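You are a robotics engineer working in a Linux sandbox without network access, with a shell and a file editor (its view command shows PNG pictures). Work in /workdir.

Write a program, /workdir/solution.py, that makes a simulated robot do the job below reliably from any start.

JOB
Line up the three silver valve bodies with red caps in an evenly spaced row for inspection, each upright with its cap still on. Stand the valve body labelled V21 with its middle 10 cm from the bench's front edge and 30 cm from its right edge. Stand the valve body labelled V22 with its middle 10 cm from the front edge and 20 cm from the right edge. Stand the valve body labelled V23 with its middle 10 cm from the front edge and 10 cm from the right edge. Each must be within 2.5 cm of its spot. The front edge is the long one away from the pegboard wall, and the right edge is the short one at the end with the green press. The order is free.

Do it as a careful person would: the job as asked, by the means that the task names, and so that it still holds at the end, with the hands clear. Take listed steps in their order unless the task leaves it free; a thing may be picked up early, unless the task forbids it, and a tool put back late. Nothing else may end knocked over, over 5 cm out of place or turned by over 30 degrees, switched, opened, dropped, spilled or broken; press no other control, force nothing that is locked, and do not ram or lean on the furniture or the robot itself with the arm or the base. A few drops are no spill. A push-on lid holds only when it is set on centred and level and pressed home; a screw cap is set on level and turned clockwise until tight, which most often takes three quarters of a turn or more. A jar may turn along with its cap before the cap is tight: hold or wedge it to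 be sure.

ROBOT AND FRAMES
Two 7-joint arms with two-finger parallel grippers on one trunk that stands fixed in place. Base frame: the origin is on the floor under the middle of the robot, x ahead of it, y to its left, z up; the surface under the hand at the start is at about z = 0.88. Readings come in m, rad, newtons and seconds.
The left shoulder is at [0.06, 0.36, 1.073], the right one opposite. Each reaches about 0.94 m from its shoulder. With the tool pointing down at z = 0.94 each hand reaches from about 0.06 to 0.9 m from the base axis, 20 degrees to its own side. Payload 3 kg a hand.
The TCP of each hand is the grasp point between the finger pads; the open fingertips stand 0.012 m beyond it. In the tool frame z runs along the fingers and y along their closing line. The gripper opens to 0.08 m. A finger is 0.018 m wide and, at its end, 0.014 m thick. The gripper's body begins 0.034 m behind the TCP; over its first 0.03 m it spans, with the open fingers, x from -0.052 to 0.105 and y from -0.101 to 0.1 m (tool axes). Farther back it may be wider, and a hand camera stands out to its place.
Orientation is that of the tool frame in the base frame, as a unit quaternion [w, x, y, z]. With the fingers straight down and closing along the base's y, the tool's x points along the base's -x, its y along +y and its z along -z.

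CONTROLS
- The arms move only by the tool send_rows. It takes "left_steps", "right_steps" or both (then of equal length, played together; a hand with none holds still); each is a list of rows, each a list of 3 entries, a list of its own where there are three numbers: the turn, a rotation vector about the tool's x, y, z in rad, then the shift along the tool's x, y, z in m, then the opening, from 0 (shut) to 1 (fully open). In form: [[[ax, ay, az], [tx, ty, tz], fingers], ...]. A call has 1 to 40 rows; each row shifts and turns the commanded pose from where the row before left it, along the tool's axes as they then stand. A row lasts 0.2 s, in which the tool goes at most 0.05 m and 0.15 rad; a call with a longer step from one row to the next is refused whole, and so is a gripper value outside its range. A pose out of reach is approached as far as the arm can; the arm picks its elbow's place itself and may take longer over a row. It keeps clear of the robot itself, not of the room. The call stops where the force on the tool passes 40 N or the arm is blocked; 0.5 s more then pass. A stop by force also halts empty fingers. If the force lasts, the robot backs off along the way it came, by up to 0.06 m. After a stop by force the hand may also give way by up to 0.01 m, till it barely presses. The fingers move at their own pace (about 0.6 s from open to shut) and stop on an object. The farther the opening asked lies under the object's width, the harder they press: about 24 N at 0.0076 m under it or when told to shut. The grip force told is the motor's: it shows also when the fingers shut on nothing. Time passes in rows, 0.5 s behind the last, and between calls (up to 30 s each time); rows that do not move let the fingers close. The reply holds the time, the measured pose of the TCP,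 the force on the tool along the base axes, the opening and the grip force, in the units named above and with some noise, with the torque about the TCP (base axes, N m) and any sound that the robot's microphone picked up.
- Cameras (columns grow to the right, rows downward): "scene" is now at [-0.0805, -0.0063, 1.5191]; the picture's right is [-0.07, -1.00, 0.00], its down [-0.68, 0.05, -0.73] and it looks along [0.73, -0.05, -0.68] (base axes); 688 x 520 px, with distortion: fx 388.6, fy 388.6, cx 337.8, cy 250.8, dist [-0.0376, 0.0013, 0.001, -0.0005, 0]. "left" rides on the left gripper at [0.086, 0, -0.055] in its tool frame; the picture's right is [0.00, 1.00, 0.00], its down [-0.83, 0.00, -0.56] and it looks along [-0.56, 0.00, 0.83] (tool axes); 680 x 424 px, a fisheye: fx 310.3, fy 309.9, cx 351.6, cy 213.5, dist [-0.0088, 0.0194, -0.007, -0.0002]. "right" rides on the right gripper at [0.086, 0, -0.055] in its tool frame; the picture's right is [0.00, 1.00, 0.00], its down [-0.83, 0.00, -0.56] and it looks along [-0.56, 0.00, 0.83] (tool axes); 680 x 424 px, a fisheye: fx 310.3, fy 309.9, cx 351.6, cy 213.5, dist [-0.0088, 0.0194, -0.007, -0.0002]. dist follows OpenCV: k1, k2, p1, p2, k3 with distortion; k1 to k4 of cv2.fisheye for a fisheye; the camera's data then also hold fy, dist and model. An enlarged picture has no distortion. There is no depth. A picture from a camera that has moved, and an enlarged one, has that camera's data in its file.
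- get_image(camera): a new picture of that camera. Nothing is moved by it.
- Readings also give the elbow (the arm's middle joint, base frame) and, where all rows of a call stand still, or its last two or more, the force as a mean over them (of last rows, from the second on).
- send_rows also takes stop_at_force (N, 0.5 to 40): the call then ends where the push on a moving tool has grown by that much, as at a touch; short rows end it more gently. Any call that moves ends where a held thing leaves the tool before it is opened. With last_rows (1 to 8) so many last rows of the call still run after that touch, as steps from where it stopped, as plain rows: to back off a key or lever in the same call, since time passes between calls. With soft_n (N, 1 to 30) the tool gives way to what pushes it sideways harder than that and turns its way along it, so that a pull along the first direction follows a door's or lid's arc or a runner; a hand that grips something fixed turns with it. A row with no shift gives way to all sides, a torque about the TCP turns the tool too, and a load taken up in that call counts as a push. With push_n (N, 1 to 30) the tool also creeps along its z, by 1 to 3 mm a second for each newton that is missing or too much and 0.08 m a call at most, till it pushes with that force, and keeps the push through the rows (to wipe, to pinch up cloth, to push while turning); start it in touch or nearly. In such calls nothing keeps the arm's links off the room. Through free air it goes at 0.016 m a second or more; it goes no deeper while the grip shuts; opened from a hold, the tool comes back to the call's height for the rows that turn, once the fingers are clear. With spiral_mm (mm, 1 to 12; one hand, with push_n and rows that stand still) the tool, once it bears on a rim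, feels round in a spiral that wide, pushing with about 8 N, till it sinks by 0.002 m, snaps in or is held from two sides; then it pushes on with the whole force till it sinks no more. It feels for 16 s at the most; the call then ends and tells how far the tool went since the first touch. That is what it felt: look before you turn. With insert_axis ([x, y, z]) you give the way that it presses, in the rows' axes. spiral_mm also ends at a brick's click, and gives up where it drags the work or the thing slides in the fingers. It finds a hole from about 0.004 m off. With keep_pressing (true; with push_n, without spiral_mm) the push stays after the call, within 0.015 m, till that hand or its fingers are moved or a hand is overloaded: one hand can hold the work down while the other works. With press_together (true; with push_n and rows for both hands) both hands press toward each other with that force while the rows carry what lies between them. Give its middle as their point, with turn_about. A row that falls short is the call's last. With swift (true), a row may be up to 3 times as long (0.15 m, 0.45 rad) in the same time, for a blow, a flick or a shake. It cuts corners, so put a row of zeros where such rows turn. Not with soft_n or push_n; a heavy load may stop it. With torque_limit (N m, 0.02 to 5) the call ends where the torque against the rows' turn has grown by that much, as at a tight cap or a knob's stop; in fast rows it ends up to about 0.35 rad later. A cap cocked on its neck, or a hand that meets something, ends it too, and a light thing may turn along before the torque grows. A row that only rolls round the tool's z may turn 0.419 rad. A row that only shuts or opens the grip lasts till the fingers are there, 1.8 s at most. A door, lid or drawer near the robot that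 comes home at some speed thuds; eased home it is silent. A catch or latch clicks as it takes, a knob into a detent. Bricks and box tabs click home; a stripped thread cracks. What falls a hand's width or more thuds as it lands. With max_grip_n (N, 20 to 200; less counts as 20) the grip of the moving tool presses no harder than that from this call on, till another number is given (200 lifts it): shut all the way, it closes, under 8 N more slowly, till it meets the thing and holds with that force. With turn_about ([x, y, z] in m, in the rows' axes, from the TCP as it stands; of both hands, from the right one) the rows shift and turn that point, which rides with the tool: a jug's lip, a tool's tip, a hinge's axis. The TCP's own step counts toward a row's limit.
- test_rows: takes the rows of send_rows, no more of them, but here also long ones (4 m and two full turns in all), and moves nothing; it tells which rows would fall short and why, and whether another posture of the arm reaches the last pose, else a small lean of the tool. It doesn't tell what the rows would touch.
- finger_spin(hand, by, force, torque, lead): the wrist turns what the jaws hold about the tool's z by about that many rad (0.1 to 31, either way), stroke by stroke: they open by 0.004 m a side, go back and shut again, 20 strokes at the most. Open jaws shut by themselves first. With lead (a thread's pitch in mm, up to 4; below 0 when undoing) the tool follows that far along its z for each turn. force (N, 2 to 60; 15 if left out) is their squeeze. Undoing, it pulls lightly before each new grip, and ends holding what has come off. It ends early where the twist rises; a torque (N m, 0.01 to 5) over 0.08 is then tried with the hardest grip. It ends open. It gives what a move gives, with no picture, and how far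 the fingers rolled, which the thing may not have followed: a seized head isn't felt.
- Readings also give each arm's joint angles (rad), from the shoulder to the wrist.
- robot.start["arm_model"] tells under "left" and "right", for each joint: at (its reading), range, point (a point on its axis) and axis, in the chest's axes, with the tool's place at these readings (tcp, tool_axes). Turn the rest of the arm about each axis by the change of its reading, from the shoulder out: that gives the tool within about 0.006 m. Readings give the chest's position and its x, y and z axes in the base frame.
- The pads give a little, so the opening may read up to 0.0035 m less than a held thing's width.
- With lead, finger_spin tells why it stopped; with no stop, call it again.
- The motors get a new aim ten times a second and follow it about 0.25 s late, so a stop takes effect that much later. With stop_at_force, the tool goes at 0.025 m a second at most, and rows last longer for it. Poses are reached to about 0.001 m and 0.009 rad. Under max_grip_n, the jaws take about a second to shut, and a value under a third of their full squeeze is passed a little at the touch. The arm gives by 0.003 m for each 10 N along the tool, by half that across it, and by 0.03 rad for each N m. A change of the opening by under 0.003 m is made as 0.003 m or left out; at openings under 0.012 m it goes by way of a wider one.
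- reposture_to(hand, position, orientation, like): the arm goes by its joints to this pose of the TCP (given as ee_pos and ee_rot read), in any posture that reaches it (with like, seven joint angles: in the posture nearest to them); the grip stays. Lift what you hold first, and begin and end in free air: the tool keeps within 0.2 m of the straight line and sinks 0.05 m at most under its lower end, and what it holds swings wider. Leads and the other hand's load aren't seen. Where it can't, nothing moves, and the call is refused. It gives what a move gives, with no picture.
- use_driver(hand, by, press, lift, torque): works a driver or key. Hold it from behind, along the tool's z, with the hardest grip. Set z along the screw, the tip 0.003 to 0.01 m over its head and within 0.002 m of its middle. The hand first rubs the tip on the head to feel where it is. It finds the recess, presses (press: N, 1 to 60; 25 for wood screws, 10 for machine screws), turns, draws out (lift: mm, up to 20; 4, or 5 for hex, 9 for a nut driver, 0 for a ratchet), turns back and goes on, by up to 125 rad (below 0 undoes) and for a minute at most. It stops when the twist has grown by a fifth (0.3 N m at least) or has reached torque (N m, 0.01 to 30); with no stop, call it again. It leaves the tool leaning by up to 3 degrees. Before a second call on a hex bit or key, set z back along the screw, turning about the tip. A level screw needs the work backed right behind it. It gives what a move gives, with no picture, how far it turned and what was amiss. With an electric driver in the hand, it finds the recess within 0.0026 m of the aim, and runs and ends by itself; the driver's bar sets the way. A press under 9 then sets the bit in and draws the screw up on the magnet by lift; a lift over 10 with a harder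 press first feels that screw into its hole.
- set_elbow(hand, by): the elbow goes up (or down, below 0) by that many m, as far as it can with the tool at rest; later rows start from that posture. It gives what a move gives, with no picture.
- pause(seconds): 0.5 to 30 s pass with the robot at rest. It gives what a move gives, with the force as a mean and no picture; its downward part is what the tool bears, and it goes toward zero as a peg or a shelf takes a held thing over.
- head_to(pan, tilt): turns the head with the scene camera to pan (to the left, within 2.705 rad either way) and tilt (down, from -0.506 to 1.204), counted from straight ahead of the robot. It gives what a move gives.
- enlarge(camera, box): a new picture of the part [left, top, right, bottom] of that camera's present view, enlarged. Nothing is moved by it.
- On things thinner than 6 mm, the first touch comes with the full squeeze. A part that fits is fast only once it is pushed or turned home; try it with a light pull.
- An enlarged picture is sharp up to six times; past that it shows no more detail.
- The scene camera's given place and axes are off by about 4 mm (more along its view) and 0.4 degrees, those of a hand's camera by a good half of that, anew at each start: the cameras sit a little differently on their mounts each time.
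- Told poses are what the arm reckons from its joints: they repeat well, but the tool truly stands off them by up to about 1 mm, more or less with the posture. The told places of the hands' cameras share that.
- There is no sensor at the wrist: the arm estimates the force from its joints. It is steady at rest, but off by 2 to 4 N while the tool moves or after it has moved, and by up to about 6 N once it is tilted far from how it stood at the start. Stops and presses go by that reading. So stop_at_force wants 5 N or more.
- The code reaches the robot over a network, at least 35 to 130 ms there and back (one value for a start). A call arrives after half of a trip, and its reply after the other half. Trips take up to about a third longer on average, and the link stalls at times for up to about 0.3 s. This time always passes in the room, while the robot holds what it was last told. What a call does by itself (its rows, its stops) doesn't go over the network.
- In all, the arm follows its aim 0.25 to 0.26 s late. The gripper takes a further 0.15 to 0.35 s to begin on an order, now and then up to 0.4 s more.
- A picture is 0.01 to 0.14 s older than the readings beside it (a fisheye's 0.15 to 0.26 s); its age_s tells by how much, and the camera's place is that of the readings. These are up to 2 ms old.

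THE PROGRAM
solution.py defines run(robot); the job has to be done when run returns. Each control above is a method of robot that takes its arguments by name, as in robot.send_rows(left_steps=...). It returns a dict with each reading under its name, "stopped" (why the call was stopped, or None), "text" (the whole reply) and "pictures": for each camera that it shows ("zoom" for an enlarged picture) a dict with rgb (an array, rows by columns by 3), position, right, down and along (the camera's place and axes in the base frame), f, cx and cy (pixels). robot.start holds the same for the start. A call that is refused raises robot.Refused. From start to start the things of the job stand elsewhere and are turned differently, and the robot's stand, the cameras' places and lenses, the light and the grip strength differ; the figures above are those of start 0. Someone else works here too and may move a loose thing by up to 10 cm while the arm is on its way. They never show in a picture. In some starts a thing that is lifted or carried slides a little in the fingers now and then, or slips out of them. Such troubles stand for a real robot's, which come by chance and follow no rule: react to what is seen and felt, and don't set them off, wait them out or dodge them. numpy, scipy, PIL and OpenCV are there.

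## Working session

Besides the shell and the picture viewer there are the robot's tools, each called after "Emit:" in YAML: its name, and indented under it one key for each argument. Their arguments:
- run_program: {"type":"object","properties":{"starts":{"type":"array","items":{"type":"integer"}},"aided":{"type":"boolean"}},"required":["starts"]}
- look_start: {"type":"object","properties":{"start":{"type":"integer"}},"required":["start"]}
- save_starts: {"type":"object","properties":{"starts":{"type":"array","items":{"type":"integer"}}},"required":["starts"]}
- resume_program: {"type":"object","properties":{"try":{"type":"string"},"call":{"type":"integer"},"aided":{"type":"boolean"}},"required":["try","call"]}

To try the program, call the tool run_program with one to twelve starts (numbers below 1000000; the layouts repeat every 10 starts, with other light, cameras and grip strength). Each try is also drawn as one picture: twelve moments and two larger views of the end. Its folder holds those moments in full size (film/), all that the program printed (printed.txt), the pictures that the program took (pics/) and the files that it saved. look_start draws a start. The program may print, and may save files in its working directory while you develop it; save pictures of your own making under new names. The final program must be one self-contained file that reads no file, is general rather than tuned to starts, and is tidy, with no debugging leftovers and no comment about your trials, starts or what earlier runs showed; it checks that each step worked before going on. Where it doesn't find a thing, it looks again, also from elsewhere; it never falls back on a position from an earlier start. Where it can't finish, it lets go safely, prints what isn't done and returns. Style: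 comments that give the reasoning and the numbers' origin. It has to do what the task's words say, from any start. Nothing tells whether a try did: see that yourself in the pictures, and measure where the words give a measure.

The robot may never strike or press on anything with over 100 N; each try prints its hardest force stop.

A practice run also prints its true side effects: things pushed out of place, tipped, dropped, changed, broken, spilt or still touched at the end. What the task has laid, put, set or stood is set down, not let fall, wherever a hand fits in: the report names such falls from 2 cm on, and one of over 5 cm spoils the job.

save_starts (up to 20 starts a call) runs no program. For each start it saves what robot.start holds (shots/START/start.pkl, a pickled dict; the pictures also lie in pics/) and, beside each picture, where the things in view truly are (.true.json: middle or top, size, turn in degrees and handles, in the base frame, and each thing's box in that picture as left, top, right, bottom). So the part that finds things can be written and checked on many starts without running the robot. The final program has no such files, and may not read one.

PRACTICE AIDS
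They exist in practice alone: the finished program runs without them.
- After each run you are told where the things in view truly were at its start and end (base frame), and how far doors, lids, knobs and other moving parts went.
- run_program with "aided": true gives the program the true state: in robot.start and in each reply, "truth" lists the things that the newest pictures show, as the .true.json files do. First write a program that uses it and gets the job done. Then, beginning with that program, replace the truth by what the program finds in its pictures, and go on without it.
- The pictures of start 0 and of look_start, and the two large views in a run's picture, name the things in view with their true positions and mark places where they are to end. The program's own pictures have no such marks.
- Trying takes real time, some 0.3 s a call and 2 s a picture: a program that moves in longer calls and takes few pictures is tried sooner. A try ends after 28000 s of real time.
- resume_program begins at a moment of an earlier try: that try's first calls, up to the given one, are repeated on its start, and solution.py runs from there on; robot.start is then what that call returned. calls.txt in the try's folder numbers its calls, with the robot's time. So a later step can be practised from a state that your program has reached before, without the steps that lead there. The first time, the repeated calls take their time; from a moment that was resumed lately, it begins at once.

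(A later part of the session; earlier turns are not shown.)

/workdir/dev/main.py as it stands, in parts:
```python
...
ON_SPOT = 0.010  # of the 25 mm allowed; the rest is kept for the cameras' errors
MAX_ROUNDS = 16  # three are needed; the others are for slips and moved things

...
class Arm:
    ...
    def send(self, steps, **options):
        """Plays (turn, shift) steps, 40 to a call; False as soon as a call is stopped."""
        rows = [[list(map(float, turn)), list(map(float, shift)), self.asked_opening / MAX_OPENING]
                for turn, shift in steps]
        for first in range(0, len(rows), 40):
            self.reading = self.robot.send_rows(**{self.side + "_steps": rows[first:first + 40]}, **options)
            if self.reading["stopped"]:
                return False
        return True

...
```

```bash
cd /workdir && cut -c1-230 runs/007_start100/log.txt | grep -v "ask=0.0800" | sed 's/send_rows/S/'
```

```text
4 t=15.4 S n=0 ask=-1.0000 pos=[0.3494 0.5502 1.2495] open=0.0800 grip=0.1 F=[ 0.3  0.1 -0.4] T=[0.1  0.21 0.11]  
5 t=20.6 S n=0 ask=-1.0000 pos=[0.3494 0.5502 1.2495] open=0.0800 grip=0.0 F=[ 0.9  0.3 -0.4] T=[0.01 0.31 0.08]  
6 t=22.4 S n=0 ask=-1.0000 pos=[0.3496 0.5504 1.2492] open=0.0800 grip=0.0 F=[0.7 0.9 0.4] T=[-0.07  0.09  0.01]  
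7 t=24.5 S n=0 ask=-1.0000 pos=[0.3494 0.5502 1.2495] open=0.0800 grip=0.0 F=[0.1 0.5 0.1] T=[-0.1   0.   -0.03]  
11 t=32.0 pause n=0 ask=-1.0000 pos=[ 4.3160e-01 -2.0000e-04  1.1088e+00] open=0.0800 grip=0.2 F=[ 0.8 -1.9 -1.8] T=[0.26 0.24 0.01]  
20 t=43.1 pause n=0 ask=-1.0000 pos=[0.6191 0.017  1.0524] open=0.0800 grip=0.1 F=[-0.3  1.4 -0.3] T=[-0.1  -0.09 -0.04]  
23 t=46.2 S n=4 ask=0.0620 pos=[0.6136 0.014  0.991 ] open=0.0620 grip=0.1 F=[ 1.  -0.8  0.9] T=[0.1  0.09 0.04]  
24 t=47.2 pause n=0 ask=-1.0000 pos=[0.6136 0.0139 0.9911] open=0.0620 grip=0.0 F=[ 1.2 -0.8  0.9] T=[0.09 0.11 0.04]  
26 t=50.8 S n=14 ask=0.0620 pos=[0.614  0.012  0.9263] open=0.0620 grip=0.1 F=[ 0.6 -0.9  1.1] T=[0.13 0.27 0.06]  
27 t=51.8 pause n=0 ask=-1.0000 pos=[0.6139 0.012  0.9265] open=0.0620 grip=0.1 F=[ 0.7 -1.   1.3] T=[0.14 0.27 0.05]  
29 t=53.1 S n=1 ask=0.0290 pos=[0.614  0.0121 0.9265] open=0.0378 grip=17.4 F=[ 1.5 -0.3  0.6] T=[0.04 0.34 0.04]  
      valve - tcp [  4.   -1.1 -10.5] yaw -115.0 {'tilt': 0, 'foot_top_z': [0.88, 0.951]}
31 t=55.0 S n=6 ask=0.0290 pos=[0.6143 0.0117 0.9556] open=0.0378 grip=17.9 F=[ 0.6 -0.5 -4.4] T=[ 0.17  0.16 -0.03]  
      valve - tcp [  3.7  -1.7 -10.6] yaw -114.0 {'tilt': 1, 'foot_top_z': [0.909, 0.98]}
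33 t=59.5 S n=19 ask=0.0290 pos=[0.5267 0.0401 0.9553] open=0.0378 grip=18.0 F=[ 0.9 -0.8 -4. ] T=[ 0.1   0.12 -0.01]  
      valve - tcp [  3.3  -2.1 -11.3] yaw -128.0 {'tilt': 0, 'foot_top_z': [0.909, 0.98]}
35 t=62.4 S n=11 ask=0.0290 pos=[0.4882 0.0717 0.9564] open=0.0378 grip=17.9 F=[ 1.6 -1.6 -4.4] T=[0.02 0.23 0.08]  
      valve - tcp [  2.8  -2.7 -11.4] yaw -135.0 {'tilt': 0, 'foot_top_z': [0.91, 0.981]}
37 t=64.7 S n=7 ask=0.0290 pos=[0.4891 0.0714 0.9263] open=0.0378 grip=18.1 F=[ 0.7 -0.2 -1.5] T=[ 0.2   0.04 -0.05] stopped in row 7 (left hand): the force on the tool changed by as much as was asked; the commanded pose n
      valve - tcp [  2.9  -2.4 -10.3] yaw -135.0 {'tilt': 0, 'foot_top_z': [0.88, 0.951]}
39 t=66.2 S n=1 ask=0.0638 pos=[0.4886 0.0715 0.9263] open=0.0640 grip=0.0 F=[ 0.5 -0.7  0.8] T=[ 0.14  0.08 -0.12]  
40 t=67.6 S n=4 ask=0.0638 pos=[0.4877 0.0718 0.9897] open=0.0640 grip=0.0 F=[ 1.2 -0.1 -2.3] T=[ 0.05  0.14 -0.09]  
41 t=68.6 S n=2 ask=0.0638 pos=[0.489  0.0713 1.0503] open=0.0640 grip=0.1 F=[ 0.3  0.3 -1.2] T=[-0.15  0.2   0.07]  
42 t=69.7 pause n=0 ask=-1.0000 pos=[0.4886 0.0712 1.0505] open=0.0640 grip=0.1 F=[-0.3  0.5 -1.4] T=[-0.11  0.14  0.07]  
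45 t=73.8 S n=14 ask=0.0638 pos=[0.3497 0.5505 1.2509] open=0.0640 grip=0.1 F=[ 0.9 -1.3  0.2] T=[0.15 0.04 0.05]  
51 t=78.8 S n=16 ask=0.0638 pos=[0.7117 0.0711 1.0483] open=0.0640 grip=0.0 F=[0.1 0.3 0.4] T=[0.01 0.06 0.17]  
52 t=79.9 pause n=0 ask=-1.0000 pos=[0.7115 0.0707 1.0484] open=0.0640 grip=0.2 F=[ 0.3  0.5 -0.1] T=[-0.06  0.14 -0.02]  
55 t=81.8 S n=3 ask=0.0620 pos=[0.7138 0.0689 0.9905] open=0.0608 grip=0.1 F=[ 0.4 -0.1  0.4] T=[0.05 0.15 0.08]  
56 t=82.8 pause n=0 ask=-1.0000 pos=[0.714  0.069  0.9901] open=0.0608 grip=0.2 F=[ 0.6 -0.4  0.8] T=[0.1  0.22 0.06]  
58 t=86.2 S n=13 ask=0.0620 pos=[0.7138 0.0705 0.9248] open=0.0608 grip=0.0 F=[0.3 0.  2.4] T=[-0.03  0.2   0.12]  
59 t=87.2 pause n=0 ask=-1.0000 pos=[0.7137 0.0701 0.9251] open=0.0608 grip=0.0 F=[ 0.4 -0.2  2.4] T=[-0.01  0.21  0.11]  
61 t=88.5 S n=1 ask=0.0290 pos=[0.7138 0.0703 0.925 ] open=0.0378 grip=18.3 F=[0.1 0.7 2.4] T=[-0.08  0.21  0.12]  
      valve - tcp [ 3.2 -2.3 -9. ] yaw -135.0 {'tilt': 0, 'foot_top_z': [0.88, 0.951]}
63 t=90.6 S n=7 ask=0.0290 pos=[0.714  0.0703 0.9559] open=0.0378 grip=17.9 F=[-0.1 -0.9 -4.9] T=[0.21 0.11 0.  ]  
      valve - tcp [ 3.  -2.3 -8.9] yaw -134.0 {'tilt': 1, 'foot_top_z': [0.911, 0.982]}
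65 t=93.3 S n=10 ask=0.0290 pos=[0.6684 0.0541 0.956 ] open=0.0378 grip=18.1 F=[ 1.6  0.4 -4.5] T=[ 0.01  0.23 -0.01]  
      valve - tcp [  2.6  -3.1 -10. ] yaw -135.0 {'tilt': 1, 'foot_top_z': [0.911, 0.982]}
67 t=95.2 S n=6 ask=0.0290 pos=[0.6397 0.0541 0.9556] open=0.0378 grip=17.4 F=[ 1.8  0.  -3.4] T=[0.26 0.32 0.11]  
      valve - tcp [ 3.3 -3.1 -9.6] yaw -135.0 {'tilt': 0, 'foot_top_z': [0.91, 0.982]}
69 t=98.5 S n=13 ask=0.0290 pos=[0.5937 0.0153 0.9557] open=0.0378 grip=18.3 F=[ 1.6 -0.2 -3.8] T=[0.15 0.21 0.01]  
      valve - tcp [ 3.3 -3.3 -9.7] yaw -135.0 {'tilt': 0, 'foot_top_z': [0.91, 0.982]}
71 t=100.8 S n=8 ask=0.0290 pos=[0.5592 0.0014 0.9555] open=0.0378 grip=18.6 F=[ 1.5  0.  -2.4] T=[0.11 0.25 0.03]  
      valve - tcp [ 2.8 -2.4 -9.5] yaw -135.0 {'tilt': 0, 'foot_top_z': [0.911, 0.982]}
73 t=104.3 S n=14 ask=0.0290 pos=[ 0.512  -0.0456  0.9555] open=0.0378 grip=18.2 F=[ 1.   2.2 -4.6] T=[0.05 0.12 0.02]  
      valve - tcp [ 3.  -2.4 -9.5] yaw -135.0 {'tilt': 1, 'foot_top_z': [0.91, 0.982]}
75 t=108.4 S n=17 ask=0.0290 pos=[ 0.4282 -0.0453  0.9556] open=0.0378 grip=17.9 F=[ 2.1  0.5 -4.3] T=[0.05 0.36 0.04]  
      valve - tcp [ 2.8 -2.7 -9.6] yaw -135.0 {'tilt': 1, 'foot_top_z': [0.91, 0.982]}
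77 t=110.3 S n=6 ask=0.0290 pos=[ 0.406  -0.0597  0.9556] open=0.0378 grip=17.7 F=[ 1.   1.7 -3.7] T=[-0.15  0.11  0.08]  
      valve - tcp [ 3.  -3.3 -8.6] yaw -135.0 {'tilt': 1, 'foot_top_z': [0.911, 0.982]}
79 t=113.6 S n=13 ask=0.0290 pos=[ 0.3465 -0.0694  0.9564] open=0.0378 grip=18.0 F=[ 1.5  0.  -4. ] T=[ 0.    0.35 -0.06]  
      valve - tcp [ 2.5 -2.6 -9.4] yaw -135.0 {'tilt': 0, 'foot_top_z': [0.911, 0.983]}
81 t=116.0 S n=7 ask=0.0290 pos=[ 0.3474 -0.0697  0.925 ] open=0.0378 grip=17.5 F=[-0.7 -0.2 -1.5] T=[-0.06 -0.02  0.03] stopped in row 7 (left hand): the force on the tool changed by as much as was asked; the commanded po
      valve - tcp [ 2.6 -2.3 -9. ] yaw -135.0 {'tilt': 0, 'foot_top_z': [0.88, 0.951]}
83 t=117.5 S n=1 ask=0.0638 pos=[ 0.3467 -0.0696  0.9249] open=0.0640 grip=0.2 F=[ 0.  -0.2  1.6] T=[-0.02  0.07  0.05]  
84 t=118.8 S n=4 ask=0.0638 pos=[ 0.3465 -0.0692  0.9897] open=0.0640 grip=0.1 F=[ 0.  -0.5 -0.6] T=[0.17 0.11 0.02]  
85 t=119.9 S n=2 ask=0.0638 pos=[ 0.347  -0.0702  1.0506] open=0.0640 grip=0.0 F=[-0.3  0.6 -1.2] T=[-0.12  0.    0.16]  
86 t=121.0 pause n=0 ask=-1.0000 pos=[ 0.3469 -0.0703  1.0504] open=0.0640 grip=0.1 F=[-0.2  0.8 -1.1] T=[-0.14  0.02  0.18]  
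89 t=125.8 S n=17 ask=0.0638 pos=[0.3485 0.5495 1.2494] open=0.0640 grip=0.1 F=[ 1.1 -0.4 -0.1] T=[0.15 0.28 0.02]  
95 t=130.5 S n=14 ask=0.0638 pos=[0.6751 0.1864 1.0482] open=0.0640 grip=0.1 F=[0.4 0.5 0.2] T=[0.02 0.12 0.08]  
96 t=131.6 pause n=0 ask=-1.0000 pos=[0.6748 0.1875 1.0483] open=0.0640 grip=0.0 F=[ 0.5  0.1 -0.2] T=[0.1  0.11 0.04]  
99 t=133.7 S n=3 ask=0.0620 pos=[0.6735 0.1851 0.9906] open=0.0608 grip=0.0 F=[0.3 0.8 0.4] T=[0.   0.05 0.18]  
100 t=134.8 pause n=0 ask=-1.0000 pos=[0.6735 0.1851 0.9907] open=0.0608 grip=0.1 F=[0.5 0.6 0.2] T=[0.02 0.06 0.19]  
102 t=138.0 S n=13 ask=0.0620 pos=[0.6735 0.1838 0.926 ] open=0.0608 grip=0.1 F=[ 0.5 -0.1  2.7] T=[0.21 0.11 0.13]  
103 t=139.1 pause n=0 ask=-1.0000 pos=[0.6734 0.1838 0.9261] open=0.0608 grip=0.2 F=[ 0.4 -0.2  2.5] T=[0.22 0.09 0.13]  
105 t=140.4 S n=1 ask=0.0290 pos=[0.6736 0.1839 0.9261] open=0.0378 grip=17.7 F=[1.3 0.3 2. ] T=[0.21 0.13 0.14]  
      valve - tcp [  1.4  -2.9 -10.1] yaw -165.0 {'tilt': 0, 'foot_top_z': [0.88, 0.951]}
107 t=142.6 S n=6 ask=0.0290 pos=[0.6738 0.1838 0.9552] open=0.0288 grip=0.0 F=[ 0.1 -0.7  0.5] T=[ 0.1   0.12 -0.02] stopped in row 6 (left hand): the held thing left the tool; the commanded pose is now the measured one 
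      valve - tcp [ -2.8   4.2 -39.2] yaw -179.0 {'tilt': 0, 'foot_top_z': [0.88, 0.951]}
109 t=143.9 S n=1 ask=0.0548 pos=[0.6738 0.1838 0.9552] open=0.0548 grip=0.0 F=[ 0.4 -0.6  0.4] T=[ 0.09  0.14 -0.02]  
110 t=144.9 S n=2 ask=0.0548 pos=[0.6733 0.1842 0.9897] open=0.0548 grip=0.1 F=[ 1.6 -0.4 -0.9] T=[0.03 0.28 0.07]  
111 t=145.9 S n=2 ask=0.0548 pos=[0.6743 0.1836 1.0502] open=0.0548 grip=0.1 F=[ 0.5  0.2 -1.6] T=[-0.03  0.14 -0.1 ]  
112 t=146.9 pause n=0 ask=-1.0000 pos=[0.6742 0.1833 1.0504] open=0.0548 grip=0.1 F=[ 0.2  0.7 -0.7] T=[-0.04  0.16 -0.11]  
115 t=152.0 S n=14 ask=0.0548 pos=[0.3504 0.5499 1.2494] open=0.0548 grip=0.0 F=[ 1.5 -0.5 -1.3] T=[ 0.13  0.42 -0.08]  
121 t=157.1 S n=13 ask=0.0548 pos=[0.6688 0.1934 1.0505] open=0.0548 grip=0.0 F=[ 0.9 -0.5 -1.1] T=[ 0.19  0.25 -0.05]  
122 t=158.2 pause n=0 ask=-1.0000 pos=[0.6687 0.1934 1.0504] open=0.0548 grip=0.0 F=[ 0.9 -0.6 -1.3] T=[ 0.21  0.26 -0.04]  
125 t=161.2 S n=4 ask=0.0620 pos=[0.6696 0.1903 0.9898] open=0.0620 grip=0.1 F=[0.6 0.5 0.2] T=[-0.07  0.11  0.05]  
126 t=162.3 pause n=0 ask=-1.0000 pos=[0.6696 0.1903 0.9897] open=0.0620 grip=0.0 F=[0.5 0.6 0.1] T=[-0.08  0.1   0.06]  
128 t=165.6 S n=13 ask=0.0620 pos=[0.6699 0.1914 0.9263] open=0.0620 grip=0.1 F=[ 1.2 -0.3  1.4] T=[0.29 0.29 0.11]  
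129 t=166.6 pause n=0 ask=-1.0000 pos=[0.6699 0.1914 0.9262] open=0.0620 grip=0.1 F=[ 1.2 -0.1  1.6] T=[0.29 0.29 0.11]  
131 t=167.9 S n=1 ask=0.0290 pos=[0.67   0.1914 0.9264] open=0.0378 grip=18.2 F=[1.9 0.5 2.4] T=[0.26 0.31 0.14]  
      valve - tcp [  0.   -4.4 -10.4] yaw -179.0 {'tilt': 0, 'foot_top_z': [0.88, 0.951]}
133 t=169.8 S n=6 ask=0.0290 pos=[0.6698 0.1921 0.9556] open=0.0378 grip=17.5 F=[ 0.  -0.6 -5.5] T=[0.01 0.22 0.14]  
      valve - tcp [  0.2  -4.1 -10.6] yaw -179.0 {'tilt': 0, 'foot_top_z': [0.909, 0.98]}
135 t=172.1 S n=8 ask=0.0290 pos=[0.6466 0.1596 0.9559] open=0.0378 grip=18.4 F=[ 2.   1.6 -3.8] T=[0.08 0.3  0.11]  
      valve - tcp [  1.4  -3.6 -10.9] yaw -175.0 {'tilt': 0, 'foot_top_z': [0.909, 0.981]}
137 t=174.8 S n=10 ask=0.0290 pos=[0.6401 0.1103 0.9562] open=0.0378 grip=18.3 F=[ 0.2  2.4 -4.6] T=[-0.15  0.08  0.02]  
      valve - tcp [  0.9  -3.3 -11.2] yaw -170.0 {'tilt': 0, 'foot_top_z': [0.909, 0.981]}
139 t=178.3 S n=14 ask=0.0290 pos=[0.6118 0.047  0.9566] open=0.0378 grip=17.7 F=[ 1.4  0.9 -5.1] T=[-0.19  0.31  0.23]  
      valve - tcp [  2.2  -4.  -10.6] yaw -162.0 {'tilt': 0, 'foot_top_z': [0.91, 0.982]}
141 t=181.6 S n=13 ask=0.0290 pos=[0.5681 0.0062 0.9567] open=0.0378 grip=17.9 F=[ 1.8  0.5 -3.8] T=[0.06 0.27 0.01]  
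      valve - tcp [  1.9  -3.2 -10.7] yaw -155.0 {'tilt': 0, 'foot_top_z': [0.91, 0.982]}
143 t=184.9 S n=13 ask=0.0290 pos=[ 0.5231 -0.0338  0.9548] open=0.0378 grip=18.0 F=[ 0.3 -0.1 -3.3] T=[0.03 0.14 0.07]  
      valve - tcp [  2.9  -3.2 -10.8] yaw -148.0 {'tilt': 0, 'foot_top_z': [0.908, 0.98]}
145 t=188.2 S n=13 ask=0.0290 pos=[ 0.463  -0.0386  0.9564] open=0.0378 grip=18.1 F=[ 1.2  0.1 -3.2] T=[ 0.04  0.23 -0.02]  
      valve - tcp [  3.   -3.4 -10.4] yaw -141.0 {'tilt': 0, 'foot_top_z': [0.91, 0.982]}
147 t=191.5 S n=13 ask=0.0290 pos=[4.176e-01 5.000e-04 9.562e-01] open=0.0378 grip=18.1 F=[ 2.3 -1.5 -2.4] T=[ 0.26  0.2  -0.13]  
      valve - tcp [  3.4  -2.5 -11.2] yaw -135.0 {'tilt': 0, 'foot_top_z': [0.91, 0.981]}
149 t=193.8 S n=7 ask=0.0290 pos=[4.178e-01 8.000e-04 9.262e-01] open=0.0378 grip=18.0 F=[ 0.2 -0.4 -2.2] T=[ 0.18 -0.08  0.05] stopped in row 7 (left hand): the force on the tool changed by as much as was asked; the comma
      valve - tcp [  3.2  -2.8 -10.2] yaw -135.0 {'tilt': 0, 'foot_top_z': [0.88, 0.951]}
151 t=195.1 S n=1 ask=0.0638 pos=[4.179e-01 7.000e-04 9.263e-01] open=0.0640 grip=0.0 F=[0.4 0.  0.5] T=[ 0.14 -0.02  0.06]  
152 t=196.5 S n=4 ask=0.0638 pos=[4.170e-01 7.000e-04 9.907e-01] open=0.0640 grip=0.1 F=[ 0.8  0.8 -2.2] T=[-0.22  0.16 -0.06]  
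153 t=197.4 S n=2 ask=0.0638 pos=[4.1820e-01 9.0000e-04 1.0497e+00] open=0.0640 grip=0.1 F=[ 1.  -0.4 -1.1] T=[ 0.09  0.24 -0.02]  
154 t=198.5 pause n=0 ask=-1.0000 pos=[4.1820e-01 8.0000e-04 1.0496e+00] open=0.0640 grip=0.0 F=[ 0.9  0.1 -0.6] T=[0.09 0.25 0.  ]  
157 t=203.0 S n=15 ask=0.0638 pos=[0.3522 0.5503 1.2494] open=0.0640 grip=0.2 F=[ 0.6 -0.5 -1.1] T=[0.17 0.11 0.  ]  
163 t=207.9 S n=15 ask=0.0638 pos=[ 0.4338 -0.0183  1.1078] open=0.0640 grip=0.0 F=[-0.2 -0.1 -1.3] T=[0.05 0.02 0.18]  
164 t=209.0 pause n=0 ask=-1.0000 pos=[ 0.4339 -0.0182  1.1074] open=0.0640 grip=0.1 F=[ 0.5 -0.4 -0.9] T=[0.22 0.09 0.13]  
```

```bash
cd /workdir && sed -i 's/^MAX_ROUNDS = 16 /MAX_ROUNDS = 30 /' dev/main.py && cat dev/main.py dev/dbg.py > solution.py
```

```text
(no output)
```

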